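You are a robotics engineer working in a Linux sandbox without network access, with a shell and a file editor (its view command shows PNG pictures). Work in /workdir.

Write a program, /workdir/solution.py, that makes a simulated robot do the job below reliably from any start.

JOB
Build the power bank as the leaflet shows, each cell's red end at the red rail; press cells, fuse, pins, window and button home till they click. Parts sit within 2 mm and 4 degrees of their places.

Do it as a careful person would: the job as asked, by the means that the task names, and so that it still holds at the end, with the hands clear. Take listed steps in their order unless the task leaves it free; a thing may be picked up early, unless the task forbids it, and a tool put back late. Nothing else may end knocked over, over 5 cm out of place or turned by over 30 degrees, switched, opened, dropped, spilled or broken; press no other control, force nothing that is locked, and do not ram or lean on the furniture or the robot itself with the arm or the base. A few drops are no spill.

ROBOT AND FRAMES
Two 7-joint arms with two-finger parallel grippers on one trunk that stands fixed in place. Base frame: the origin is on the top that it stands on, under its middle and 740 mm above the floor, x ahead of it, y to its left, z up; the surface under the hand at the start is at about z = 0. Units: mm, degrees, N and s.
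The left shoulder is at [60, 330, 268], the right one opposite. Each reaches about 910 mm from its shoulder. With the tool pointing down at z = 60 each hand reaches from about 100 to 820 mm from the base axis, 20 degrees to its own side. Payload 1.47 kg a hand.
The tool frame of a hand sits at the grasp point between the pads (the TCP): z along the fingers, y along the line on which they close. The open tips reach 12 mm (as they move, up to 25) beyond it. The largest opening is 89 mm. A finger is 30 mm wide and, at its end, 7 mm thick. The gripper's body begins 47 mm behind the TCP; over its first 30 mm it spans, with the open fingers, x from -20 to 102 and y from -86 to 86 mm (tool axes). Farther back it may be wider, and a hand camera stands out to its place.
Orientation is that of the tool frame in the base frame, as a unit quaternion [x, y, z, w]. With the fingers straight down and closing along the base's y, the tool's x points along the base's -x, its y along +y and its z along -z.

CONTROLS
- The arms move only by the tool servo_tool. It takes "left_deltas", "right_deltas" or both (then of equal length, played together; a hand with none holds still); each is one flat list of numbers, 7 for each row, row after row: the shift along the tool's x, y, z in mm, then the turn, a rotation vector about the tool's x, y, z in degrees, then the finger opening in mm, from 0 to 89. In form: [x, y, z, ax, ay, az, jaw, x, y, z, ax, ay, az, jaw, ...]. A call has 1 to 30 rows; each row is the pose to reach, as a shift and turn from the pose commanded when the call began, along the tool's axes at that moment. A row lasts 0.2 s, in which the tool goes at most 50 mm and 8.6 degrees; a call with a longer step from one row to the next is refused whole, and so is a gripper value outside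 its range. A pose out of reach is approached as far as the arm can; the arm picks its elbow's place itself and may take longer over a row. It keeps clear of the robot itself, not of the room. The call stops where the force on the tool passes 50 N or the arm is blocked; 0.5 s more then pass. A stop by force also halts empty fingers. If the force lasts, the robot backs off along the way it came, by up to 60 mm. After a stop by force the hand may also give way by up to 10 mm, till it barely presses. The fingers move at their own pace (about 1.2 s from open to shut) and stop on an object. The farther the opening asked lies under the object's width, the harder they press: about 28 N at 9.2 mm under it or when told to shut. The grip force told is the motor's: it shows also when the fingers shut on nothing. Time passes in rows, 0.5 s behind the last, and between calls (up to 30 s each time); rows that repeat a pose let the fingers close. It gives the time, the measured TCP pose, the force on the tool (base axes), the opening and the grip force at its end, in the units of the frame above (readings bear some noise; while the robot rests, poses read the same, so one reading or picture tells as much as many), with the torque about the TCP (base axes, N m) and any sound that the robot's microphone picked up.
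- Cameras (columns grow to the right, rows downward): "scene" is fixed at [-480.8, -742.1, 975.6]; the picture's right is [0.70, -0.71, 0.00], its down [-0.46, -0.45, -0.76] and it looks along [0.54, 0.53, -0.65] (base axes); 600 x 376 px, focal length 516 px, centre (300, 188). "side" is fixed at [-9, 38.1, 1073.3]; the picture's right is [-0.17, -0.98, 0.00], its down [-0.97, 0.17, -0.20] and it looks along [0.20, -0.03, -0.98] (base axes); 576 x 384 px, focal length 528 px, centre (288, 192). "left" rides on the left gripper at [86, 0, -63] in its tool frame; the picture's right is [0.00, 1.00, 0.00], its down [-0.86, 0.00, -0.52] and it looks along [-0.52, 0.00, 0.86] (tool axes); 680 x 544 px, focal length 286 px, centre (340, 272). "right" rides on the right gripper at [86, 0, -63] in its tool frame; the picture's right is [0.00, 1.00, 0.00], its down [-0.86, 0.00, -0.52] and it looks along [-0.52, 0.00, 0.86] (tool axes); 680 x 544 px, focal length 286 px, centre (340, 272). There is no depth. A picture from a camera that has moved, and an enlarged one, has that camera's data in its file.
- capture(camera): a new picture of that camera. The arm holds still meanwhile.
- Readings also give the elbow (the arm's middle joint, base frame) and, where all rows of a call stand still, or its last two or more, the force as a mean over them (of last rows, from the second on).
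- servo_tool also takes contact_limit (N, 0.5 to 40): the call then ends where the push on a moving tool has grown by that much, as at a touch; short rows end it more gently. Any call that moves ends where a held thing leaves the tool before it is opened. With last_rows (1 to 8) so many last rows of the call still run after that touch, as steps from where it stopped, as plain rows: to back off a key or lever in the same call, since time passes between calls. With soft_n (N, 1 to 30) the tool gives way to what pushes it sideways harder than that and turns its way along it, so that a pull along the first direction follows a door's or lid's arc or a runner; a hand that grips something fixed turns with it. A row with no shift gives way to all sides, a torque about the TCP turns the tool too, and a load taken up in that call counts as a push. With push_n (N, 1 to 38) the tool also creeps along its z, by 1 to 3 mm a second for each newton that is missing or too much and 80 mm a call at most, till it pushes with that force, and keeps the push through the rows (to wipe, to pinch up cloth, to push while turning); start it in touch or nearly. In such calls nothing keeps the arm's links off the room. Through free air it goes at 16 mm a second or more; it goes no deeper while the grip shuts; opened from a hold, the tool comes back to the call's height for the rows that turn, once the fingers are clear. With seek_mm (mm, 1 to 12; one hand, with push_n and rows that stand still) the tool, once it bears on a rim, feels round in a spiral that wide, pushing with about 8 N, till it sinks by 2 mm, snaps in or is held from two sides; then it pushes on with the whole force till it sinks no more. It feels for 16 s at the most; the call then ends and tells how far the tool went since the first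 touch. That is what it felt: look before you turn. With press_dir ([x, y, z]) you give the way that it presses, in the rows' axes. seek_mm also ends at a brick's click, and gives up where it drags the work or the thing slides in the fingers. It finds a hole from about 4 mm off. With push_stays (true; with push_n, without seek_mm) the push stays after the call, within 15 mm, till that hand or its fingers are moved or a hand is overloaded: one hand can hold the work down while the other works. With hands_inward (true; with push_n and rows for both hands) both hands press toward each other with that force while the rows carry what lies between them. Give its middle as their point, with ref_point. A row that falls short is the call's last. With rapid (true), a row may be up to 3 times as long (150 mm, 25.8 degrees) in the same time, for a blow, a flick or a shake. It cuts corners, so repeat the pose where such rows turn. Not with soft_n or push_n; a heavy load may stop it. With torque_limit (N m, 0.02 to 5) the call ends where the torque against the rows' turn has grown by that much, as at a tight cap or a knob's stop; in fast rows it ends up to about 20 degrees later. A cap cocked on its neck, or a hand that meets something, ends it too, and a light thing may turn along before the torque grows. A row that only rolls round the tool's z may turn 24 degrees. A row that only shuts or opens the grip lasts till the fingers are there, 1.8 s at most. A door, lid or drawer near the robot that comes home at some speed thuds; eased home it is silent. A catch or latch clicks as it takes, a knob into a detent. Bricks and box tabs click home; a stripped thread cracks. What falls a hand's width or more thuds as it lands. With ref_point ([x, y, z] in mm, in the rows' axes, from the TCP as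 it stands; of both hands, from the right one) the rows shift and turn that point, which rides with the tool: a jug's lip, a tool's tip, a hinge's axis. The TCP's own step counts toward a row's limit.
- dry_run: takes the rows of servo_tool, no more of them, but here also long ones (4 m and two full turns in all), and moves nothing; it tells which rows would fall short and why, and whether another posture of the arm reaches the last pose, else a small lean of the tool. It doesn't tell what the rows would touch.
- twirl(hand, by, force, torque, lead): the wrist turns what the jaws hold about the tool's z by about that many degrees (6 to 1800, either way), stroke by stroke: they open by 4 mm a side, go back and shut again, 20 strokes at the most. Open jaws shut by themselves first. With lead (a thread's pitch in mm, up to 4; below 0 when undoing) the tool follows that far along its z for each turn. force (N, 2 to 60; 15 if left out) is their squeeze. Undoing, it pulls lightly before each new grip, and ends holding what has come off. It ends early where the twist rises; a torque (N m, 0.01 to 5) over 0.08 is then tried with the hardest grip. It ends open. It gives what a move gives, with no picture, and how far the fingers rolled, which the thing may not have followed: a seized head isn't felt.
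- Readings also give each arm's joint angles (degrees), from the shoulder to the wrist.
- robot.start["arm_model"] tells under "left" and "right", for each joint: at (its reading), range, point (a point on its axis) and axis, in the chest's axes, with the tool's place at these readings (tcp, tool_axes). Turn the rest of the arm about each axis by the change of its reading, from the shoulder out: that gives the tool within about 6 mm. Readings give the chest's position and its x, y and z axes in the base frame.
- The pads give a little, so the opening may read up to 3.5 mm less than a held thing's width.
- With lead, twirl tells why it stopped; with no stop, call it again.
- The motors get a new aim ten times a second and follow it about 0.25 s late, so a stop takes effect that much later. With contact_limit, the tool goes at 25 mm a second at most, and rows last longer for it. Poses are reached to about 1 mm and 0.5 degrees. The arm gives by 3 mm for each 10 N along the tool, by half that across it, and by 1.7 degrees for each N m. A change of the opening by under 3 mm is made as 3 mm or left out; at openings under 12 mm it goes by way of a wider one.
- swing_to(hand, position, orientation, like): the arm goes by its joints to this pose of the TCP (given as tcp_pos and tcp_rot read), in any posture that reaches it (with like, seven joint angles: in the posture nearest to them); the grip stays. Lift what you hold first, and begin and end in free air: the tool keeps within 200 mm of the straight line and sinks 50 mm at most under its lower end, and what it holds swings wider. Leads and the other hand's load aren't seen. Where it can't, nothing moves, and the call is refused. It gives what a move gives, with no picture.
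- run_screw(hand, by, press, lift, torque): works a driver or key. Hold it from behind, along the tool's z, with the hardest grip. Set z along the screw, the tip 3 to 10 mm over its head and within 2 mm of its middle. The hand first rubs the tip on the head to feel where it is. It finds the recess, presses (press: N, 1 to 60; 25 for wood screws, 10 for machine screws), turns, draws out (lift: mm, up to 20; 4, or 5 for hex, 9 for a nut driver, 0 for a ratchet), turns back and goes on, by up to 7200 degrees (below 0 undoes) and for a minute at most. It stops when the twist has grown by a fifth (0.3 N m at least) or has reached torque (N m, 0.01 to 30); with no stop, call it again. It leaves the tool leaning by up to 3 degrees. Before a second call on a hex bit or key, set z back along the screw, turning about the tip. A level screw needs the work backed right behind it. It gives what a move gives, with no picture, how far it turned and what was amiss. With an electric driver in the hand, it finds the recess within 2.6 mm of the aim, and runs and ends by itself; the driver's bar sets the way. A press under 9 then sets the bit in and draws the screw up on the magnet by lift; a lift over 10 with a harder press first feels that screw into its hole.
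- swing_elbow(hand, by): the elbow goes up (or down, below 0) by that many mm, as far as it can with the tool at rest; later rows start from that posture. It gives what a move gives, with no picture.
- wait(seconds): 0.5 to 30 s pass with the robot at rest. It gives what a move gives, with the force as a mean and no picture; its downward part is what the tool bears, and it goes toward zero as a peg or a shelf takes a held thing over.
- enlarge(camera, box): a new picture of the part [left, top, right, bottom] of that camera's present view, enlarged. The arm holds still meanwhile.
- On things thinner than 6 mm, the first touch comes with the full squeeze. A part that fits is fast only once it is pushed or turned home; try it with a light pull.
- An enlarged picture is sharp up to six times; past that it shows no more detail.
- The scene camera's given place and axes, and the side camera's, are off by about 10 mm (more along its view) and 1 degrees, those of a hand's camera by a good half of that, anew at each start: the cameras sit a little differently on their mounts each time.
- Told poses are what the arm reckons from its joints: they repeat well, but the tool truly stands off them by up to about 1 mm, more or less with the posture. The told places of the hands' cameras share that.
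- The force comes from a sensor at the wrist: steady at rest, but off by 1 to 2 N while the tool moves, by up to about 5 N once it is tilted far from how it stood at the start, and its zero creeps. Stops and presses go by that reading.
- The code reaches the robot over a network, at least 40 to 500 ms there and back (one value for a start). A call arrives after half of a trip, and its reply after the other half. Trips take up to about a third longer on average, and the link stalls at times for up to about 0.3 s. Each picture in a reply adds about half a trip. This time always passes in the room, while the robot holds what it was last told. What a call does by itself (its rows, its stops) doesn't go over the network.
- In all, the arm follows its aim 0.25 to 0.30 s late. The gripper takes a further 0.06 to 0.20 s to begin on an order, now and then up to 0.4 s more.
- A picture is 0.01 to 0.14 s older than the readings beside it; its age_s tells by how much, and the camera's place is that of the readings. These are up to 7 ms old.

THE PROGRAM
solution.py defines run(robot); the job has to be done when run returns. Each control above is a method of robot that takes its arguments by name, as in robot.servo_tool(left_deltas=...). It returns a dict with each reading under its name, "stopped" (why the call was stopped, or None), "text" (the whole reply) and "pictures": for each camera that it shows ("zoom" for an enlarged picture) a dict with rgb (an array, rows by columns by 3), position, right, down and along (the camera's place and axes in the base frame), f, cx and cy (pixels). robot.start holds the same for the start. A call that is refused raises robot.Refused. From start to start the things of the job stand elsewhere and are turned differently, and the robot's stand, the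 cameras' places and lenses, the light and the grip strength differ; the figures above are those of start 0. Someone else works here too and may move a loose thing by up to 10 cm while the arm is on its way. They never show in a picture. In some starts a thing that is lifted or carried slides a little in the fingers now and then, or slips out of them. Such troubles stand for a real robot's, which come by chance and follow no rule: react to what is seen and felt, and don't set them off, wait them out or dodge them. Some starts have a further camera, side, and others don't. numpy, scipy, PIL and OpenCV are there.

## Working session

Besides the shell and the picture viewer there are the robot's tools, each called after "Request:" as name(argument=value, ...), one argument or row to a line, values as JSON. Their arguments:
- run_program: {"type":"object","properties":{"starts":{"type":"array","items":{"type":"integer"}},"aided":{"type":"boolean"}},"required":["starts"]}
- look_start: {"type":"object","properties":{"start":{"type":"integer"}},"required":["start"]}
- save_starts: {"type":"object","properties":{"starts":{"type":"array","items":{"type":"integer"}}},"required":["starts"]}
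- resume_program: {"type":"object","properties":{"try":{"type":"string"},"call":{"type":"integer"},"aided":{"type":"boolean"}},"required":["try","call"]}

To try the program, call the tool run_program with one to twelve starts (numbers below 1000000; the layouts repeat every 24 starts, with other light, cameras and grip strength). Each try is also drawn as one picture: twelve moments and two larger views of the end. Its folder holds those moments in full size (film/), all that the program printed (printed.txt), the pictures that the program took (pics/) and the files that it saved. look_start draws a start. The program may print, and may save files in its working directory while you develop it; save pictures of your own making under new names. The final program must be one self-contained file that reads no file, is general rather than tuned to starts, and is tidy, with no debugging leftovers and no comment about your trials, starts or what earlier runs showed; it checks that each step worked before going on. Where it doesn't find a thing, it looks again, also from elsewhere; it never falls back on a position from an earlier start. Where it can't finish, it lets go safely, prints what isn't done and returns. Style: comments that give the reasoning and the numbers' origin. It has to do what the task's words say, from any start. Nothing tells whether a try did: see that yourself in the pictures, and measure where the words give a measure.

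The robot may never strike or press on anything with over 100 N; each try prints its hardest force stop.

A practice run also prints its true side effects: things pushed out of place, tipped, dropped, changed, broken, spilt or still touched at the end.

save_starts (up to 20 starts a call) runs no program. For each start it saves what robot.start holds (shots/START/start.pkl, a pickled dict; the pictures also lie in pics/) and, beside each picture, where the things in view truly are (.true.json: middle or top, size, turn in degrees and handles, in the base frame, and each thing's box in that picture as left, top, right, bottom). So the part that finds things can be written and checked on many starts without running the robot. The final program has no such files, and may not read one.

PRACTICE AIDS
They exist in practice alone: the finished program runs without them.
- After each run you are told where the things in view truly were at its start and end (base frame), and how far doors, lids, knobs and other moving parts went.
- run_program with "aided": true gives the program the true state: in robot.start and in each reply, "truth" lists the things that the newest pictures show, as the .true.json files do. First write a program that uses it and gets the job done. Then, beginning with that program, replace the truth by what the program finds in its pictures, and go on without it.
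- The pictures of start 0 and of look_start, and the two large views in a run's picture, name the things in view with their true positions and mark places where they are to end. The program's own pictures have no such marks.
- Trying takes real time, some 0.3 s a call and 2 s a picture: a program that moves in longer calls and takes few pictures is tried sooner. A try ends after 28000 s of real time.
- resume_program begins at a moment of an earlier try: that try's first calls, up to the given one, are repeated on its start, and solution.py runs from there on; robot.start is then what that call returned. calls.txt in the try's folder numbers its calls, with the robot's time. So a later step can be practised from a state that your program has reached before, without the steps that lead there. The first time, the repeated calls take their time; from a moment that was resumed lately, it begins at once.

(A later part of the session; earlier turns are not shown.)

```bash
cd /workdir; ls; ls dev runs; wc -l dev/*.py; cat dev/kin.py dev/vis.py
```

```text
dev
pics
runs
shots
solution.py
start0
truth.py
dev:
arm.py
ba.py
ba2.py
base.py
build.py
case1.pkl
col.py
drift.py
dry.py
dv.py
eye.py
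fake.py
fing1.pkl
geo.py
joint1.pkl
kin.py
lid.pkl
m2.py
m3.py
m4.py
m5.py
m6.py
m7.py
m8.py
m9.py
m_case.py
m_fing.py
m_joint.py
meas.py
mont.py
ov.py
park.py
r2.pkl
r3.pkl
shapes.py
t1.py
t2.py
util.py
vis.py
x1.py

runs:
003_start0
004_start0
005_start0
006_start1
007_start0
007_start2
007_start3
008_start2
009_start2
010_start2
010_start5
011_start2
011_start5
012_start2
013_start2
013_start5
014_start2
015_start2
015_start5
  347 dev/arm.py
   45 dev/ba.py
   24 dev/ba2.py
   37 dev/base.py
    7 dev/build.py
   31 dev/col.py
   21 dev/drift.py
    8 dev/dry.py
   32 dev/dv.py
  111 dev/eye.py
   26 dev/fake.py
   11 dev/geo.py
  158 dev/kin.py
   22 dev/m2.py
   11 dev/m3.py
   24 dev/m4.py
    6 dev/m5.py
   37 dev/m6.py
   15 dev/m7.py
   20 dev/m8.py
   25 dev/m9.py
   24 dev/m_case.py
   42 dev/m_fing.py
   19 dev/m_joint.py
   56 dev/meas.py
   12 dev/mont.py
   38 dev/ov.py
   15 dev/park.py
   85 dev/shapes.py
   14 dev/t1.py
   17 dev/t2.py
   13 dev/util.py
  321 dev/vis.py
   39 dev/x1.py
 1713 total
import numpy as np
import cv2
from scipy.spatial.transform import Rotation

EX, EY, EZ = np.eye(3)


def unit(v):
    v = np.asarray(v, float)
    return v / np.maximum(np.linalg.norm(v, axis=-1, keepdims=True), 1e-12)


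def turn(axis, degrees):
    return Rotation.from_rotvec(unit(axis) * np.radians(degrees)).as_matrix()


def pose(R=None, p=(0, 0, 0)):
    T = np.eye(4)
    if R is not None:
        T[:3, :3] = R
    T[:3, 3] = p
    return T


def shift(x=0.0, y=0.0, z=0.0):
    return pose(None, (x, y, z))


def spin(axis, degrees):
    return pose(turn(axis, degrees))


def inv(T):
    return pose(T[:3, :3].T, -T[:3, :3].T @ T[:3, 3])


def apply(T, points):
    return np.asarray(points, float) @ T[:3, :3].T + T[:3, 3]


def frame(x, z, p=(0, 0, 0)):
    """The pose with that z axis and an x axis as near to x as can be."""
    z = unit(z)
    y = unit(np.cross(z, x))
    return pose(np.column_stack([np.cross(y, z), y, z]), p)


def down(yaw=0.0, tilt=0.0):
    """Tool axes with the fingers down. At yaw 0 the camera is on the robot's side; a tilt above 0 raises it."""
    return turn(EZ, yaw) @ np.diag([-1.0, 1.0, -1.0]) @ turn(EY, tilt)


def between(A, B, share):
    """The pose that far along the straight way from A to B."""
    twist = Rotation.from_matrix(A[:3, :3].T @ B[:3, :3]).as_rotvec()
    return pose(A[:3, :3] @ Rotation.from_rotvec(twist * share).as_matrix(), A[:3, 3] + (B[:3, 3] - A[:3, 3]) * share)


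def distance(A, B):
    return float(np.linalg.norm(A[:3, 3] - B[:3, 3]))


def angle_between(Ra, Rb):
    return np.degrees(np.arccos(np.clip((np.trace(Ra[:3, :3].T @ Rb[:3, :3]) - 1) / 2, -1, 1)))


class Chain:
    """One arm's kinematics from robot.start['arm_model'], for many postures at once."""

    def __init__(self, start, name):
        model = start['arm_model'][name]
        chest = np.array(start['chest position'], float)
        self.side = 1.0 if name == 'left' else -1.0
        self.at = np.array(model['at'], float)
        self.low, self.high = np.array(model['range'], float).T
        self.points = np.array(model['point'], float) + chest
        self.axes = unit(model['axis'])
        self.tcp = np.array(model['tcp'], float) + chest
        self.tool = Rotation.from_matrix(np.array(model['tool_axes'], float).T).as_matrix()
        self.skew = np.array([np.cross(np.eye(3), a) for a in self.axes])

    def forward(self, Q):
        Q = np.atleast_2d(Q)
        angle = np.radians(Q - self.at)
        R = np.tile(np.eye(3), (len(Q), 1, 1))
        t = np.zeros((len(Q), 3))
        P, A = np.empty((2, len(Q), 7, 3))
        for i in range(7):
            P[:, i], A[:, i] = R @ self.points[i] + t, R @ self.axes[i]
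            K, a = self.skew[i], angle[:, i, None, None]
            R = R @ (np.eye(3) + np.sin(a) * K + (1 - np.cos(a)) * (K @ K))
            t = P[:, i] - R @ self.points[i]
        return P, A, R @ self.tcp + t, R @ self.tool

    def pose_of(self, q):
        _, _, p, R = self.forward(q)
        return pose(R[0], p[0])

    def solve(self, T, seeds, rounds=40, margin=4.0):
        """Damped least squares from each seed; returns the postures and which of them reach T (one pose or one each)."""
        Q = np.array(np.atleast_2d(seeds), float)
        T = np.broadcast_to(T, (len(Q), 4, 4))
        for _ in range(rounds):
            P, A, p, R = self.forward(Q)
            twist = Rotation.from_matrix(T[:, :3, :3] @ R.transpose(0, 2, 1)).as_rotvec()
            error = np.hstack([T[:, :3, 3] - p, 200 * twist])       # 200 mm weigh as much as a radian
            size = np.linalg.norm(error, axis=1)
            if size.max() < 0.3:
                break
            J = np.concatenate([np.cross(A, p[:, None] - P), 200 * A], axis=2).transpose(0, 2, 1)
            for _ in range(2):                                      # a joint at its limit is left out
                step = (J.transpose(0, 2, 1) @ np.linalg.solve(J @ J.transpose(0, 2, 1) + 60 * np.eye(6), error[..., None]))[..., 0]
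                held = ((Q <= self.low + margin) & (step < 0)) | ((Q >= self.high - margin) & (step > 0))
                if not held.any():
                    break
                J = J * ~held[:, None, :]
            step = np.degrees(step)
            step *= np.minimum(1, 25 / np.maximum(np.abs(step).max(axis=1, keepdims=True), 1e-9))
            Q = np.clip(Q + step, self.low + margin, self.high - margin)
        return Q, size < 1.0

    def spheres(self, Q, gap=89.0, load=()):
        """Centres (postures, spheres, 3) and radii of spheres that cover the arm and its load, and each one's link."""
        P, A, p, R = self.forward(Q)
        shoulder, elbow, wrist, flange = P[:, 1], P[:, 3], P[:, 4], P[:, 6]
        up = unit(P[:, 2] - shoulder)
        fore = A[:, 4] * np.sign(np.sum(A[:, 4] * (wrist - elbow), axis=1, keepdims=True))
        knee = wrist - 342.5 * fore
        s2, s4, s6 = -self.side * A[:, 1], self.side * A[:, 3], self.side * A[:, 5]
        x, y, z = R[:, :, 0], R[:, :, 1], R[:, :, 2]
        wide = 22 + gap / 2
        links = [(0, shoulder * (1, 1, 0.1), shoulder, 52, 6),
                 (1, shoulder + 50 * s2, shoulder + 100 * s2, 50, 2),
                 (1, shoulder + 100 * s2 + 45 * up, shoulder + 90 * s2 + 100 * up, 52, 2),
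                 (2, shoulder + 45 * s2 + 130 * up, shoulder + 160 * up, 48, 2),
                 (2, shoulder + 210 * up, P[:, 2], 47, 3),
                 (3, elbow, elbow + 90 * s4, 45, 3),
                 (3, (elbow + knee) / 2 + 90 * s4 + 25 * fore, knee + 85 * s4 + 85 * fore, 45, 3),
                 (4, knee + 40 * s4 + 105 * fore, knee + 115 * fore, 46, 2),
                 (4, knee + 150 * fore, knee + 190 * fore, 44, 2),
                 (5, wrist + 45 * s6 - 115 * fore, wrist + 85 * s6 - 60 * fore, 32, 2),
                 (5, wrist + 75 * s6, wrist - 10 * s6, 43, 3),
                 (6, (wrist + flange) / 2 - 50 * z, flange - 125 * z, 44, 2),
                 (6, flange - 85 * z, flange, 43, 3),
                 (7, p - 115 * z, p - 90 * z, 42, 2),
                 (7, p - 100 * z - 35 * x, p - 100 * z + 55 * x, 24, 2),
                 (7, p - 63 * z + 86 * x, p - 63 * z + 86 * x, 24, 1),
                 (7, p - 55 * z - wide * y, p - 55 * z + wide * y, 24, 3),
                 (8, p - 20 * z - (wide - 10) * y, p - 20 * z + (wide - 10) * y, 22, 2),
                 (8, p + 8 * z - (wide - 18) * y, p + 8 * z + (wide - 18) * y, 17, 2)]
        links += [(8, p + R @ centre, p + R @ centre, radius, 1) for centre, radius in load]
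        centres, radii, link = [], [], []
        for k, a, b, r, n in links:
            for t in np.linspace(0, 1, n):
                centres.append(a + (b - a) * t)
                radii.append(r)
                link.append(k)
        return np.stack(centres, axis=1), np.array(radii, float), np.array(link)
#IMPORTS
from kin import *
#END
from scipy.spatial import ConvexHull


class Solid:
    """A convex piece of a thing, with its colour. Only pieces with a colour lend their outline to a fit."""

    def __init__(self, points, colour=None, weight=1.0):
        hull = ConvexHull(points)
        self.points, self.colour, self.weight = hull.points[hull.vertices], colour, weight
        _, first, face = np.unique(np.round(hull.equations, 4) + 0.0, axis=0, return_index=True, return_inverse=True)
        self.planes, face = hull.equations[first], face.ravel()
        edges = [(*np.delete(hull.simplices[i], k), face[i], face[j]) for i, around in enumerate(hull.neighbors)
                 for k, j in enumerate(around) if face[i] < face[j]]
        edges = np.array(edges)
        self.ends, self.sides = hull.points[edges[:, :2]], edges[:, 2:]
        self.middle = (self.points.min(0) + self.points.max(0)) / 2
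        self.radius = np.linalg.norm(self.points - self.middle, axis=1).max()

    def outline(self, eye, spacing):
        """Points on the outline as seen from the eye, and the edges' directions there."""
        facing = self.planes[:, :3] @ eye + self.planes[:, 3] > 0
        ends = self.ends[facing[self.sides[:, 0]] != facing[self.sides[:, 1]]]
        way = ends[:, 1] - ends[:, 0]
        reach = np.cumsum(np.linalg.norm(way, axis=1))
        if not len(reach):
            return np.empty((2, 0, 3))
        n = int(np.clip(reach[-1] / spacing, 12, 160))
        at = (np.arange(n) + 0.5) * reach[-1] / n
        k = np.searchsorted(reach, at)
        along = unit(way[k])
        return ends[k, 1] - along * (reach[k] - at)[:, None], along

    def entry(self, eye, rays):
        """How far along each ray (in its lengths) it enters this piece; inf where it passes by."""
        t = np.full(len(rays), np.inf)
        offset = self.middle - eye
        near = offset @ offset - (rays @ offset) ** 2 / np.einsum('ij,ij->i', rays, rays) < self.radius ** 2
        if near.any():
            rate = rays[near] @ self.planes[:, :3].T
            at = -(self.planes[:, :3] @ eye + self.planes[:, 3]) / np.where(np.abs(rate) < 1e-9, 1e-9, rate)
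            enter, leave = np.where(rate < 0, at, 0).max(axis=1), np.where(rate >= 0, at, np.inf).min(axis=1)
            t[near] = np.where(enter < leave, enter, np.inf)
        return t


def box(x, y, z, colour=None, bevel=0.0, corner=0.0, weight=1.0):
    """A box between these bounds; bevel cuts all its edges, corner rounds the upright ones."""
    middle, half = np.mean([x, y, z], axis=1), np.abs(np.diff([x, y, z])[:, 0]) / 2
    signs = np.array([(a, b, c) for a in (-1, 1) for b in (-1, 1) for c in (-1, 1)])
    if corner:
        cuts = [(corner - (corner - b) * np.cos(a), corner - (corner - b) * np.sin(a), bevel - b)
                for a in np.linspace(0, np.pi / 2, 4) for b in {0.0, bevel}]
    else:
        cuts = bevel * (1 - np.eye(3))
    return Solid(np.vstack([middle + signs * (half - cut) for cut in cuts]), colour, weight)


def rod(radius, z, colour=None, bevel=0.0, at=(0, 0), weight=1.0):
    """An upright cylinder."""
    a = np.arange(24) * np.pi / 12
    ring = np.column_stack([np.cos(a), np.sin(a)]) * 1.004          # the polygon's mean radius is then the circle's
    levels = {(radius - bevel, z[0]), (radius, z[0] + bevel), (radius, z[1] - bevel), (radius - bevel, z[1])}
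    return Solid(np.vstack([np.column_stack([at + r * ring, np.full(24, h)]) for r, h in levels]), colour, weight)


def band(value, low, high, soft):
    return np.clip(np.minimum(value - low, high - value) / soft + 0.5, 0, 1)


# Hue (degrees), saturation and brightness of each colour; the bounds lie midway between the things' own colours.
COLOURS = {'red': ((-20, 13), (0.5, 2), (0.1, 2)), 'orange': ((14, 32), (0.52, 2), (0.12, 2)),
           'yellow': ((34, 64), (0.5, 2), (0.2, 2)), 'green': ((138, 175), (0.46, 2), (0.12, 2)),
           'pcb': ((95, 165), (0.33, 2), (0.06, 0.5)), 'blue': ((188, 228), (0.16, 2), (0.22, 2)),
           'white': ((-99, 400), (-1, 0.27), (0.36, 2)), 'grey': ((-99, 400), (-1, 0.22), (-1, 0.52)),
           'black': ((-99, 400), (-1, 2), (-1, 0.24)), 'metal': ((-99, 400), (-1, 0.25), (0.25, 2))}


class Picture:
    """A picture with the true pose of its camera (x right, y down, z along the view) and what hides things in it."""

    def __init__(self, shot, camera, screens=()):
        self.rgb = shot['rgb']
        self.f, self.centre = shot['f'], np.array([shot['cx'], shot['cy']]) - 0.5     # pixel (0, 0) has its middle at 0.5
        self.T, self.screens = camera, list(screens)
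        self.size = np.array(self.rgb.shape[1::-1])
        # the square root evens out the edges in the shade and those in the light
        self.smooth = cv2.GaussianBlur(np.sqrt(self.rgb.astype(np.float32) / 255 + 0.01), (0, 0), 0.7)
        self.hsv = cv2.cvtColor(cv2.GaussianBlur(self.rgb.astype(np.float32) / 255, (0, 0), 0.6), cv2.COLOR_RGB2HSV)
        self.hsv[..., 0] -= 360 * (self.hsv[..., 0] > 330)
        self.maps = {}

    def like(self, colour):
        """How like that colour each pixel is, from 0 to 1."""
        if colour not in self.maps:
            bounds = zip(cv2.split(self.hsv), COLOURS[colour], (5, 0.1, 0.1))
            self.maps[colour] = np.prod([band(v, *b, soft) for v, b, soft in bounds], axis=0, dtype=np.float32)
        return self.maps[colour]

    @property
    def eye(self):
        return self.T[:3, 3]

    def project(self, points):
        c = apply(inv(self.T), points)
        return self.centre + self.f * c[..., :2] / np.maximum(c[..., 2:], 1.0)

    def rays(self, pixels):
        d = (np.asarray(pixels, float) - self.centre) / self.f
        return np.concatenate([d, np.ones(d.shape[:-1] + (1,))], axis=-1) @ self.T[:3, :3].T

    def on_level(self, pixels, z):
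        d = self.rays(pixels)
        return self.eye + d * ((z - self.eye[2]) / np.minimum(d[..., 2], -1e-6))[..., None]

    def inside(self, pixels, margin=0.0):
        return np.all((pixels >= margin) & (pixels <= self.size - 1 - margin), axis=-1)

    def scale(self, point):
        """Pixels for a mm at this point."""
        return self.f / max(apply(inv(self.T), point)[2], 1.0)


def sample(image, pixels):
    pixels = pixels.astype(np.float32)
    return cv2.remap(image, pixels[..., 0], pixels[..., 1], cv2.INTER_LINEAR, borderMode=cv2.BORDER_REPLICATE)


def depth_to(things, eye, rays):
    """How far along each ray the nearest of these (solids, pose) lies."""
    t = np.full(len(rays), np.inf)
    for solids, T in things:
        local_eye, local = apply(inv(T), eye), rays @ T[:3, :3]
        for solid in solids:
            t = np.minimum(t, solid.entry(local_eye, local))
    return t


def visible_outline(pic, solids, T, spacing, screens=()):
    """The outline points of a thing at pose T that the picture can show: their places, pixels, outward normals, pieces."""
    eye = apply(inv(T), pic.eye)
    found = [(*s.outline(eye, spacing), k) for k, s in enumerate(solids) if s.colour]
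    points, along = (np.vstack([f[i] for f in found]) for i in (0, 1))
    piece = np.concatenate([np.full(len(f[0]), f[2]) for f in found])
    outward = unit(np.cross(along, points - eye))
    outward *= np.sign(np.einsum('ij,ij->i', outward, points - np.array([s.middle for s in solids])[piece]))[:, None]
    world = apply(T, points)
    pixels = pic.project(world)
    normals = pic.project(apply(T, points + 0.1 * along)) - pixels
    normals = unit(normals[:, ::-1] * (1, -1))
    normals *= np.sign(np.einsum('ij,ij->i', normals, pic.project(apply(T, points + 0.1 * outward)) - pixels))[:, None]
    seen = pic.inside(pixels, 3)
    # a ray that passes just outside the outline must get that far; other things must leave room to both sides
    rays = apply(T, points + 0.15 * outward)[seen] - pic.eye
    reach = 1 - 0.6 / np.linalg.norm(rays, axis=1)
    clear = depth_to([(solids, T)], pic.eye, rays) > reach
    others = [*pic.screens, *screens]
    if others:
        for side in (-0.7, 0.7):
            rays = apply(T, points + side * outward)[seen] - pic.eye
            clear &= depth_to(others, pic.eye, rays) > 1 - 1.5 / np.linalg.norm(rays, axis=1)
    seen[seen] = clear
    return world[seen], pixels[seen], normals[seen], piece[seen]


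def find_edges(pic, pixels, normals, reach, inner=None):
    """The best edge along each normal within reach pixels: its offset and its strength.
    inner(pixels) tells how like the piece's own colour the picture is there."""
    n = int(np.ceil(reach)) + 3
    t = np.arange(-n, n + 1.0)
    line = pixels[:, None] + t[None, :, None] * normals[:, None]
    sideways = normals[:, None, ::-1] * (1, -1)
    profile = sum(sample(pic.smooth, line + k * sideways) for k in (-1.2, 0, 1.2)) / 3
    step = np.zeros(line.shape[:2])
    step[:, 1:-1] = np.linalg.norm(profile[:, 2:] - profile[:, :-2], axis=2)
    merit = np.minimum(step, 0.12) + 0.15 * step
    if inner is not None:
        like = np.pad(inner(line), ((0, 0), (4, 4)), mode='edge')
        before = sum(like[:, k:k + len(t)] for k in (0, 1, 2)) / 3
        after = sum(like[:, k:k + len(t)] for k in (6, 7, 8)) / 3
        merit = merit * (0.1 + before) * (1.3 - after)
    merit *= np.exp(-0.5 * (t / reach) ** 2)
    merit[:, 1:-1] *= (step[:, 1:-1] >= step[:, 2:]) & (step[:, 1:-1] >= step[:, :-2])
    best = np.argmax(merit[:, 2:-2], axis=1) + 2
    rows = np.arange(len(best))
    a, b, c = (step[rows, best + k] for k in (-1, 0, 1))
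    offset = t[best] + np.clip(0.5 * (a - c) / np.minimum(a - 2 * b + c, -1e-6), -0.5, 0.5)
    return offset, np.where(merit[rows, best] > 0, b, 0.0)


def moved(T, change):
    """The pose T shifted by change[:3] and turned about its own origin by the rotation vector change[3:], in base axes."""
    return pose(Rotation.from_rotvec(change[3:]).as_matrix() @ T[:3, :3], T[:3, 3] + change[:3])


def edge_rows(pic, world, normals, origin):
    """How each outline point moves along its normal, in pixels, as the thing shifts and turns about the origin."""
    c = apply(inv(pic.T), world)
    g = np.column_stack([normals, -np.einsum('ij,ij->i', normals, c[:, :2]) / c[:, 2]]) * pic.f / c[:, 2:]
    g = g @ pic.T[:3, :3].T
    return np.hstack([g, np.cross(world - origin, g)])


def edge_terms(pic, solids, T, reach, screens=()):
    """Edges near the thing's outline (reach in mm): their rows and offsets in mm, their weights and their pieces."""
    scale = pic.scale(T[:3, 3])
    world, pixels, normals, piece = visible_outline(pic, solids, T, max(0.7, 2.5 / scale), screens)
    offset, strength = np.zeros((2, len(piece)))
    colours = np.array([s.colour or '' for s in solids])[piece]
    for colour in set(colours):
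        these = colours == colour
        inner = (lambda line: sample(pic.like(colour), line)) if colour in COLOURS else None
        offset[these], strength[these] = find_edges(pic, pixels[these], normals[these], max(reach * scale, 1.5), inner)
    weight = np.array([s.weight for s in solids])[piece] * np.clip((strength - 0.015) / 0.06, 0, 1)
    return edge_rows(pic, world, normals, T[:3, 3]) / scale, offset / scale, weight, piece


def stiffness(shifts, turns, axes=np.eye(3)):
    """The information in knowing a pose to within these mm and degrees, along these axes."""
    A = np.kron(np.eye(2), axes[:3, :3])
    return A @ np.diag(1 / np.r_[np.broadcast_to(shifts, 3), np.radians(np.broadcast_to(turns, 3))] ** 2) @ A.T


def offset_of(T, start):
    return np.r_[T[:3, 3] - start[:3, 3], Rotation.from_matrix(T[:3, :3] @ start[:3, :3].T).as_rotvec()]


VIEW_ERROR = stiffness(0.3, 0.05)                                   # how well the arm knows where its camera is


def solve_edges(terms, prior, drift, slack, tolerance):
    """One robust step for the unknowns and for each view's own error. terms: for each view its rows for the unknowns,
    its rows for its own error, offsets and weights. drift: how far the unknowns are from their prior's middle."""
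    step, own = np.zeros(len(prior)), np.zeros_like(slack)
    for width in (2 * tolerance, tolerance, tolerance):
        H, g, kept = prior.copy(), -prior @ drift, []
        for (A, B, offset, weight), before, now in zip(terms, slack, own):
            w = weight / (1 + ((offset - A @ step - B @ now) / width) ** 2) ** 2 / 0.5 ** 2     # 0.5 mm: neighbours err alike
            Aw, Bw = A.T * w, B.T * w
            spread = np.linalg.inv(Bw @ B + VIEW_ERROR)
            pull, link = Bw @ offset - VIEW_ERROR @ before, Aw @ B
            H += Aw @ A - link @ spread @ link.T
            g += Aw @ offset - link @ spread @ pull
            kept.append((spread, pull, link))
        step = np.linalg.solve(H, g)
        own = np.array([spread @ (pull - link.T @ step) for spread, pull, link in kept])
    return step, own


def fit(solids, T, pics, prior, reaches=(3, 2, 1.2, 0.8, 0.8), screens=(), middle=None):
    """The pose near T at which the thing's outline lies on edges in all the pictures, and the share of it that does."""
    middle = T if middle is None else middle
    slack = np.zeros((len(pics), 6))
    for reach in reaches:
        found = [edge_terms(pic, solids, moved(T, d), reach, screens) for pic, d in zip(pics, slack)]
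        step, own = solve_edges([(A, A, offset, w) for A, offset, w, _ in found], prior, offset_of(T, middle), slack, reach / 2)
        T, slack = moved(T, step), slack + own
    hits, count = 0.0, 1e-9
    for pic, (A, offset, w, piece), d in zip(pics, found, own):
        hits += np.sum(w * (np.abs(offset - A @ (step + d)) < 0.25 + 0.6 / pic.scale(T[:3, 3])))
        count += sum(solids[k].weight for k in piece)
    return T, hits / count


def lattice(radius, step, heights=(0,)):
    """Shifts on a level grid, at each of these heights."""
    line = np.arange(-int(radius / step), int(radius / step) + 1) * step
    return np.array([(x, y, z) for x in line for y in line for z in heights], float)


def agreement(pics, solids, T, shifts=np.zeros((1, 3)), blur=1.0, screens=()):
    """For each shift of the thing, how well its outline agrees with the pictures, from 0 to 1: blur mm inside it
    there should be the piece's colour, and as far outside something else."""
    total, count = np.zeros(len(shifts)), 10.0
    spacing = max(1.5 * blur, sum(s.radius for s in solids if s.colour) / 60)
    for pic in pics:
        world, _, normals, piece = visible_outline(pic, solids, T, spacing, screens)
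        colours = np.array([s.colour or '' for s in solids])[piece]
        weight = np.array([s.weight for s in solids])[piece]
        for colour in set(colours):
            these = colours == colour
            at = pic.project(world[these, None] + shifts)
            side = normals[these, None] * max(blur * pic.scale(T[:3, 3]), 1.3)
            value = np.clip((np.linalg.norm(sample(pic.smooth, at - side) - sample(pic.smooth, at + side), axis=2) - 0.02) / 0.08, 0, 1)
            if colour in COLOURS:
                value *= (0.2 + 0.8 * sample(pic.like(colour), at - side)) * (1 - 0.4 * sample(pic.like(colour), at + side))
            total += weight[these] @ (value * pic.inside(at))
        count += weight.sum()
    return total / count


def match(solids, poses, pics, shifts, blur=1.0, screens=()):
    """Each of the poses with the shift that suits it best, as (agreement, pose), the best first."""
    found = []
    for T in poses:
        scores = agreement(pics, solids, T, shifts, blur, screens)
        found.append((scores.max(), shift(*shifts[scores.argmax()]) @ T))
    return sorted(found, key=lambda f: -f[0])


def patches(pic, colour, z, known=(), thin=0.0):
    """The patches of a colour that the known things don't explain, as if they lay at height z: each one's middle,
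    length, width and direction in degrees. What is thinner than thin mm is left out."""
    mask = (pic.like(colour) > 0.5).astype(np.uint8)
    scale = pic.f / pic.eye[2]
    for solids, T in (*known, *pic.screens):
        for solid in solids:
            points = apply(T, solid.points)
            if apply(inv(pic.T), points)[:, 2].min() > 5:
                hull = cv2.convexHull(np.clip(pic.project(points), -1e4, 1e4).round().astype(np.int32))
                cv2.fillConvexPoly(mask, hull, 0)
                cv2.polylines(mask, [hull], True, 0, int(3 * scale) + 1)
    if thin:
        mask = cv2.morphologyEx(mask, cv2.MORPH_OPEN, cv2.getStructuringElement(cv2.MORPH_ELLIPSE, (int(thin * scale) | 1,) * 2))
    found = []
    for contour in cv2.findContours(mask, cv2.RETR_EXTERNAL, cv2.CHAIN_APPROX_SIMPLE)[0]:
        middle, size, angle = cv2.minAreaRect(np.clip(pic.on_level(contour[:, 0], z)[:, :2], -1e4, 1e4).astype(np.float32))
        found.append((np.array([*middle, z]), max(size), min(size), angle + 90 * (size[1] > size[0])))
    return found
```

```bash
cd /workdir; cat dev/arm.py
```

```text
#IMPORTS
from vis import *
#END

# The room, as the arms' spheres may use it. The left forearm starts almost against the side wall.
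SIDE_WALL_Y, BACK_WALL_X = 492.0, 635.0
SHELF_X, SHELF_Z = 415.0, 640.0
LEAFLET_FOOT_X, LEAFLET_LEAN, LEAFLET_TOP = 412.0, 0.55, 280.0
LEAFLET_Y = (-350.0, 240.0)
FIXTURES = [((0, 0, 0), (0, 0, 60), 52), ((-80, 0, 105), (55, 0, 105), 36), ((-10, 0, 110), (-330, 0, 900), 28),
            ((-300, -70, 900), (-300, 70, 900), 90), ((380, -570, 10), (330, -640, 10), 110)]    # mast, its head, cloth
PARKED = {'left': (-26, -37, 18, 152, 28, 36, 90), 'right': (6, -45, -50, 128, -5, 78, -90)}       # clear of the work
CLUTTER_TOP = 48.0                                                  # nothing on the table, the built bank too, is higher


class Failed(Exception):
    """A step that didn't work."""


class NoWay(Failed):
    """An arm can't get there."""


def to_segment(points, a, b):
    a, b = np.asarray(a, float), np.asarray(b, float)
    t = np.clip((points - a) @ (b - a) / max((b - a) @ (b - a), 1e-9), 0, 1)
    return np.linalg.norm(points - a - t[..., None] * (b - a), axis=-1)


class Arm:
    """One arm: what it reads, where it has room, and how it gets there."""

    def __init__(self, rig, name):
        self.rig, self.name = rig, name
        self.chain = Chain(rig.robot.start, name)
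        self.other = None
        self.jaw = 89.0
        self.load = []                                              # spheres round what the hand holds, in the tool frame
        self.aim = self.T                                           # the pose last commanded
        self.parked = False
        self.random = np.random.default_rng(1)
        self.learn()

    def read(self, what):
        return np.array(self.rig.reply[f'{self.name}_{what}'], float)

    @property
    def T(self):
        return pose(Rotation.from_quat(self.read('tcp_rot')).as_matrix(), self.read('tcp_pos'))

    @property
    def q(self):
        return self.read('joint angles')

    @property
    def gap(self):
        return float(self.read('finger_gap'))

    def clearance(self, Q, floor=None, other=None, near=False):
        """The least room in mm that each posture leaves. The hand counts against the table only if a floor height is
        given, and not against the other hand if near. other: the other arm's posture, or False to leave it out."""
        C, r, link = self.chain.spheres(Q, self.jaw, self.load)
        x, y, z = C[..., 0], C[..., 1], C[..., 2]
        hand = link >= 7
        leaflet = np.maximum.reduce([(LEAFLET_FOOT_X + LEAFLET_LEAN * z - x) / np.hypot(1, LEAFLET_LEAN),
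                                     z - LEAFLET_TOP, LEAFLET_Y[0] - y, y - LEAFLET_Y[1]])
        shelf = np.hypot(np.maximum(SHELF_X - x, 0), np.maximum(SHELF_Z - z, 0))
        table = np.where(hand, 1e3 if floor is None else z - floor + 15, z - 35)
        if floor is None:
            leaflet = np.where(link == 8, 1e3, leaflet + 15 * hand)
        room = [SIDE_WALL_Y - y, BACK_WALL_X - x, leaflet, shelf, table]
        room += [to_segment(C, a, b) - radius for a, b, radius in FIXTURES]
        least = (np.minimum.reduce(room) - r)[:, link > 0].min(axis=1)
        i, j = np.nonzero((link[:, None] - link >= 3) & (link != 5) | (link[:, None] >= 7) & (link == 5))
        least = np.minimum(least, (np.linalg.norm(C[:, i] - C[:, j], axis=2) - r[i] - r[j]).min(axis=1))
        if other is not False:
            D, s, their = self.other.chain.spheres(self.other.q if other is None else other, self.other.jaw, self.other.load)
            apart = np.sqrt(np.maximum((C ** 2).sum(2)[..., None] + (D[0] ** 2).sum(1) - 2 * C @ D[0].T, 0)) - r[:, None] - s
            if near:
                apart[:, (link[:, None] >= 7) & (their >= 7) & ((link[:, None] == 8) | (their == 8))] = 1e3
            least = np.minimum(least, apart.min(axis=(1, 2)))
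        return least

    def strain(self, Q, **how):
        """What speaks against each posture: little room, a joint near its end, a stretched elbow, a folded-back wrist."""
        room = self.clearance(Q, **how)
        slack = np.minimum(Q - self.chain.low, self.chain.high - Q).min(axis=1)
        cost = 3 * np.maximum(40 - room, 0) + 3 * np.maximum(20 - slack, 0) + 2 * np.maximum(35 - Q[:, 3], 0)
        return np.where(room > 8, cost + 1.5 * np.maximum(20 - np.abs(Q[:, 5]), 0) + 15 * (Q[:, 5] < 0), np.inf)

    def learn(self, n=5000):
        """Gather postures with room all round, with the tool over the table and pointing down or up to 60 degrees off."""
        draw = self.random.uniform
        z = unit(np.column_stack([draw(-1.2, 1.2, (n, 2)) * draw(0, 1, (n, 1)) ** 0.5, -np.ones(n)]))
        T = np.array([frame(x, z, p) for x, z, p in zip(draw(-1, 1, (n, 3)), z, draw((60, -480, 20), (470, 470, 330), (n, 3)))])
        seeds = draw((-90, -70, -120, 50, -170, -80, -90), (140, 80, 120, 170, 170, 140, 90), (n, 7))
        Q, _ = self.chain.solve(T, seeds, rounds=25, margin=10)
        self.known = Q[np.concatenate([self.clearance(part, other=False) for part in np.array_split(Q, 10)]) > 10]
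        self.known[:, 6] = 0

    def seeds(self, poses, n):
        """For each pose n known postures that come near it, with the last joint rolled to suit."""
        _, A, p, R = self.chain.forward(self.known)
        off = np.linalg.norm(poses[:, None, :3, 3] - p, axis=2) + 200 * np.linalg.norm(poses[:, None, :3, 2] - R[:, :, 2], axis=2)
        near = np.argsort(off * self.random.uniform(1, 1.8, off.shape), axis=1)[:, :n]
        x = np.einsum('knij,ki->knj', R[near], poses[:, :3, 0])
        Q = self.known[near]
        Q[..., 6] = np.degrees(np.arctan2(x[..., 1], x[..., 0])) * np.sign(A[0, 6] @ R[0, :, 2])
        return Q.reshape(-1, 7)

    def postures(self, options, tries=16, start=None, **how):
        """For several runs of poses: the postures at a run's first pose from which the tool can be servoed through the
        rest, best first, as (costs, which run, postures). start: the posture that the arm comes from."""
        options = np.asarray(options)
        start = self.q if start is None else start
        run = np.repeat(np.arange(len(options)), tries)
        seeds = self.seeds(options[:, -1], tries)
        seeds[::tries] = start
        Q, ok = self.chain.solve(options[run, -1], seeds, rounds=25, margin=7)
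        Q, run, cost = Q[ok], run[ok], np.zeros(ok.sum())
        for k in reversed(range(options.shape[1])):
            if len(Q):
                before = Q
                Q, ok = self.chain.solve(options[run, k], Q, rounds=15)
                cost = np.maximum(cost, self.strain(Q, **how))
                ok &= (np.abs(Q - before).max(axis=1) < 45) & np.isfinite(cost)
                Q, run, cost = Q[ok], run[ok], cost[ok]
        cost = cost + np.abs(Q - start) @ (1, 1, 0.7, 1, 0.6, 0.6, 0.25) / 6
        order = np.argsort(cost)
        return cost[order], run[order], Q[order]

    def swingable(self, Q):
        """Whether swing_to will keep to each posture: it looks for another where the hand is high, a joint is near its
        end, the wrist is nearly straight, or the upper arm leans far out or far back under an open elbow."""
        Q = np.atleast_2d(Q)
        slack = np.minimum(Q - self.chain.low, self.chain.high - Q).min(axis=1)
        return ((self.chain.forward(Q)[2][:, 2] < 390) & (slack > 15) & (Q[:, 5] > 25) & (np.abs(Q[:, 1]) < 90)
                & (Q[:, 1] > np.minimum(-55, 89 - Q[:, 3])))

    def strays(self, q):
        """The posture and those that swing_to may take for it: it moves the elbow's circle by up to 8 degrees."""
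        P, A, p, _ = self.chain.forward(q)
        idle = np.linalg.svd(np.hstack([np.cross(A[0], p - P[0]), 200 * A[0]]).T)[2][-1]
        return q + np.outer((0, -8, 8), idle / np.abs(idle).max())

    def free(self, a, b, floor=CLUTTER_TOP + 8):
        """Whether a swing from a to b has room. A start that is tighter than asked may be left, but not made tighter."""
        t = np.linspace(0, np.abs(b - a).max(), int(np.abs(b - a).max() / 4) + 2)
        for end, need in zip(self.strays(b), (14, 5, 5)):
            room = self.clearance(np.linspace(a, end, len(t)), floor)
            if (room < np.minimum(need, room[0] - 2 + 0.1 * t)).any():
                return False
        return self.stations(a, b) is not None

    def stations(self, a, b):
        """Where to halt on the joint-straight way from a to b so that the tool stays near a straight line in between,
        as swing_to asks; None if a halt would fall on a posture that it doesn't keep to."""
        Q = np.linspace(a, b, 25)
        p, fit_to_halt, at, halts = self.chain.forward(Q)[2], self.swingable(Q), 0, []
        while at < 24:
            at = next((k for k in range(24, at, -1) if fit_to_halt[k] and to_segment(p[at:k + 1], p[at], p[k]).max() < 150
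                       and p[at:k + 1, 2].min() > min(p[at, 2], p[k, 2]) - 30), None)
            if at is None:
                return None
            halts.append(Q[at])
        return halts

    def route(self, goal):
        """Postures to go through, joint-straight, from here to the goal: two trees of random steps grown till they meet."""
        start = self.q
        if self.free(start, goal):
            return [goal]
        trees = [[(start, None)], [(goal, None)]]
        for k in range(900):
            grown, facing = trees[k % 2], trees[1 - k % 2]
            aim = start + (goal - start) * self.random.random() + self.random.normal(0, 8 + k / 8, 7)
            i = int(np.argmin([np.linalg.norm(q - aim) for q, _ in grown]))
            q = grown[i][0] + (aim - grown[i][0]) * min(1, 60 / np.linalg.norm(aim - grown[i][0]))
            if not self.swingable(q)[0] or self.clearance(q, CLUTTER_TOP + 8)[0] < 14 or not self.free(grown[i][0], q):
                continue
            grown.append((q, i))
            j = int(np.argmin([np.linalg.norm(p - q) for p, _ in facing]))
            if not self.free(*(q, facing[j][0])[::1 if k % 2 == 0 else -1]):
                continue
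            halves = []
            for tree, i in zip(trees, (len(grown) - 1, j) if k % 2 == 0 else (j, len(grown) - 1)):
                halves.append([])
                while i is not None:
                    halves[-1].append(tree[i][0])
                    i = tree[i][1]
            path, short = halves[0][::-1] + halves[1], []
            while len(path) > 1:
                i = next((i for i in range(len(path) - 1, 1, -1) if self.free(path[0], path[i])), 1)
                path = path[i:]
                short.append(path[0])
            return short
        return None

    def swing(self, q):
        aim = self.chain.pose_of(q)
        self.parked = False
        reply = self.rig.call('swing_to', hand=self.name, position=aim[:3, 3].tolist(),
                              orientation=Rotation.from_matrix(aim[:3, :3]).as_quat().tolist(), like=q.tolist())
        self.aim = aim if distance(self.T, aim) < 2 and angle_between(self.T, aim) < 1 else self.T
        if np.abs(self.q - q).max() > 8: print('SWING OFF', self.name, np.round(q), self.q - np.round(q))  #DEV
        if reply['stopped']:
            raise Failed(f"the {self.name} arm was stopped: {reply['stopped']}")

    def servo(self, poses, jaw=None, **options):
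        if jaw is not None:
            self.jaw = float(np.clip(jaw, 0, 89))
        back, rows = inv(self.aim), []
        for T in poses:
            step = back @ T
            rows += [*step[:3, 3], *Rotation.from_matrix(step[:3, :3]).as_rotvec(degrees=True), self.jaw]
        self.parked = self.parked and distance(poses[-1], self.aim) < 1
        reply = self.rig.call('servo_tool', **{self.name + '_deltas': [float(v) for v in rows]}, **options)
        self.aim = self.T if reply['stopped'] or 'push_n' in options else poses[-1]
        return reply

    def steps(self, A, B, step):
        n = int(np.clip(np.ceil(max(distance(A, B) / step, angle_between(A, B) / 7)), 1, 30))
        return [between(A, B, k / n) for k in range(1, n + 1)]

    def line(self, T, jaw=None, step=25.0, **options):
        return self.servo(self.steps(self.aim, T, step), jaw, **options)

    def set_jaw(self, jaw):
        return self.servo([self.aim], jaw)

    def foresee(self, poses, q=None):
        """The postures that servoing through these poses leads to, as far as it gets, and whether it gets through.
        The servo moves the joints as little as it can."""
        Q, A = ([self.q], self.aim) if q is None else ([q], self.chain.pose_of(q))
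        for B in poses:
            for T in self.steps(A, B, 30):
                q, ok = self.chain.solve(T, Q[-1], rounds=8)
                if not ok[0] or np.abs(q[0] - Q[-1]).max() > 20:
                    return np.array(Q), False
                Q.append(q[0])
            A = B
        return np.array(Q), True

    def ease(self, q):
        """A posture fit for swinging that the servo links with q by a straight line, or None."""
        T = self.chain.pose_of(q)
        T = T @ spin(EZ, np.clip(q[6], -150, 150) - q[6])
        for spot, lean in (((330, 150, 200), 0), ((450, 70, 270), 0), ((400, 250, 220), 0), ((260, 60, 200), 0), ((330, 150, 200), 1)):
            axes = T if lean else frame(T[:3, 0] - 0.5 * T[:3, 2] * np.sign(T[2, 0]), -EZ)
            way, _ = self.foresee([pose(axes[:3, :3], np.multiply(spot, (1, self.chain.side, 1)))], q)
            room = self.clearance(way)
            for k in np.nonzero(self.swingable(way) & (np.minimum.accumulate(room) > min(8, room[0] - 2)))[0]:
                if (self.clearance(self.strays(way[k]), CLUTTER_TOP + 8) > (16, 8, 8)).all():
                    return way[k]
        return None

    def lowest(self, T):
        """The height of the lowest point of the fingers and their load, with the tool at T."""
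        spheres = [((x, y * (self.jaw / 2 + 7), tip_reach(self.jaw)), 0) for x in (-16, 16) for y in (-1, 1)] + self.load
        return min(apply(T, centre)[2] - radius for centre, radius in spheres)

    def glide(self, poses, limit=np.inf, **how):
        """Servo straight to the first of these poses, if all the way through the rest stays under that strain."""
        way, through = self.foresee(poses)
        strain, room = self.strain(way, **how), self.clearance(way, **how)
        tight = strain >= limit + 30
        leaving = np.logical_and.accumulate(tight & (room > min(room[0] - 3, 8)))          # a tight start may be left
        if not through or strain[-1] >= limit or (tight & ~leaving).any():
            return False
        if distance(self.aim, poses[0]) > 0.5 or angle_between(self.aim, poses[0]) > 0.3:
            if self.line(poses[0], step=30)['stopped']:
                raise Failed(f"the {self.name} arm was stopped on its way: {self.rig.reply['stopped']}")
        return True

    def swing_near(self, q):
        """Swing to q, or to a posture near it from which the servo can go on. False if there is no way."""
        goal, out = self.ease(q), self.ease(self.q)
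        if goal is None:
            return False
        if out is not None and not self.free(self.q, goal):
            self.glide([self.chain.pose_of(out)])
        for _ in range(4):
            path = self.route(goal)
            if path is None:
                return False
            for via in [halt for a, b in zip([self.q, *path], path) for halt in self.stations(a, b) or [b]]:
                self.swing(via)
                if np.abs(self.q - via).max() > 10:                 # it took another posture: plan anew from there
                    break
            if np.abs(via - goal).max() < 1:
                return True
        return False

    def travel(self, poses, **how):
        """Bring the tool to the first of these poses, in a posture from which it can be servoed through the rest: in a
        straight line where that leaves room, else by the joints."""
        self.rise()
        if self.glide(poses, 25, **how):
            return
        _, _, Q = self.postures([poses], tries=40, **how)
        if len(Q) and self.glide(poses, self.strain(Q[:1], **how)[0] + 25, **how):
            return
        tried = []
        for q in Q:
            if len(tried) < 5 and all(np.abs(q - p).max() > 12 for p in tried):
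                tried.append(q)
                if self.swing_near(q) and self.glide(poses, **how):
                    return
        if not self.glide(poses, **how):
            raise NoWay(f'no way for the {self.name} arm')

    def rise(self, height=CLUTTER_TOP + 12):
        """Lift the hand straight up till it is above everything on the table."""
        missing = height - self.lowest(self.aim)
        if missing > 1:
            self.line(shift(z=missing) @ self.aim)

    def park(self):
        if not self.parked:
            self.rise()
            goal = np.r_[PARKED[self.name][:6], np.clip(self.q[6], -140, 140)]
            self.swing_near(goal)
            self.travel([self.chain.pose_of(goal)])
            self.parked = True


def tip_reach(gap):
    """How far the finger tips reach beyond the TCP: they ride on 55 mm links, and reach 12 mm when wide open."""
    return np.sqrt(55.0 ** 2 - (gap / 2 - 9.035) ** 2) - 30.04


class Rig:
    """The robot with its two arms and its latest readings."""

    def __init__(self, robot, kind=Arm):
        self.robot, self.reply = robot, robot.start
        self.left, self.right = self.arms = kind(self, 'left'), kind(self, 'right')
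        self.left.other, self.right.other = self.right, self.left

    def call(self, control, **arguments):
        try:
            reply = getattr(self.robot, control)(**arguments)
        except self.robot.Refused as refusal:
            raise Failed(f'{control} was refused: {refusal}') from None
        if 'left_tcp_pos' in reply:
            self.reply = reply
        return reply
```

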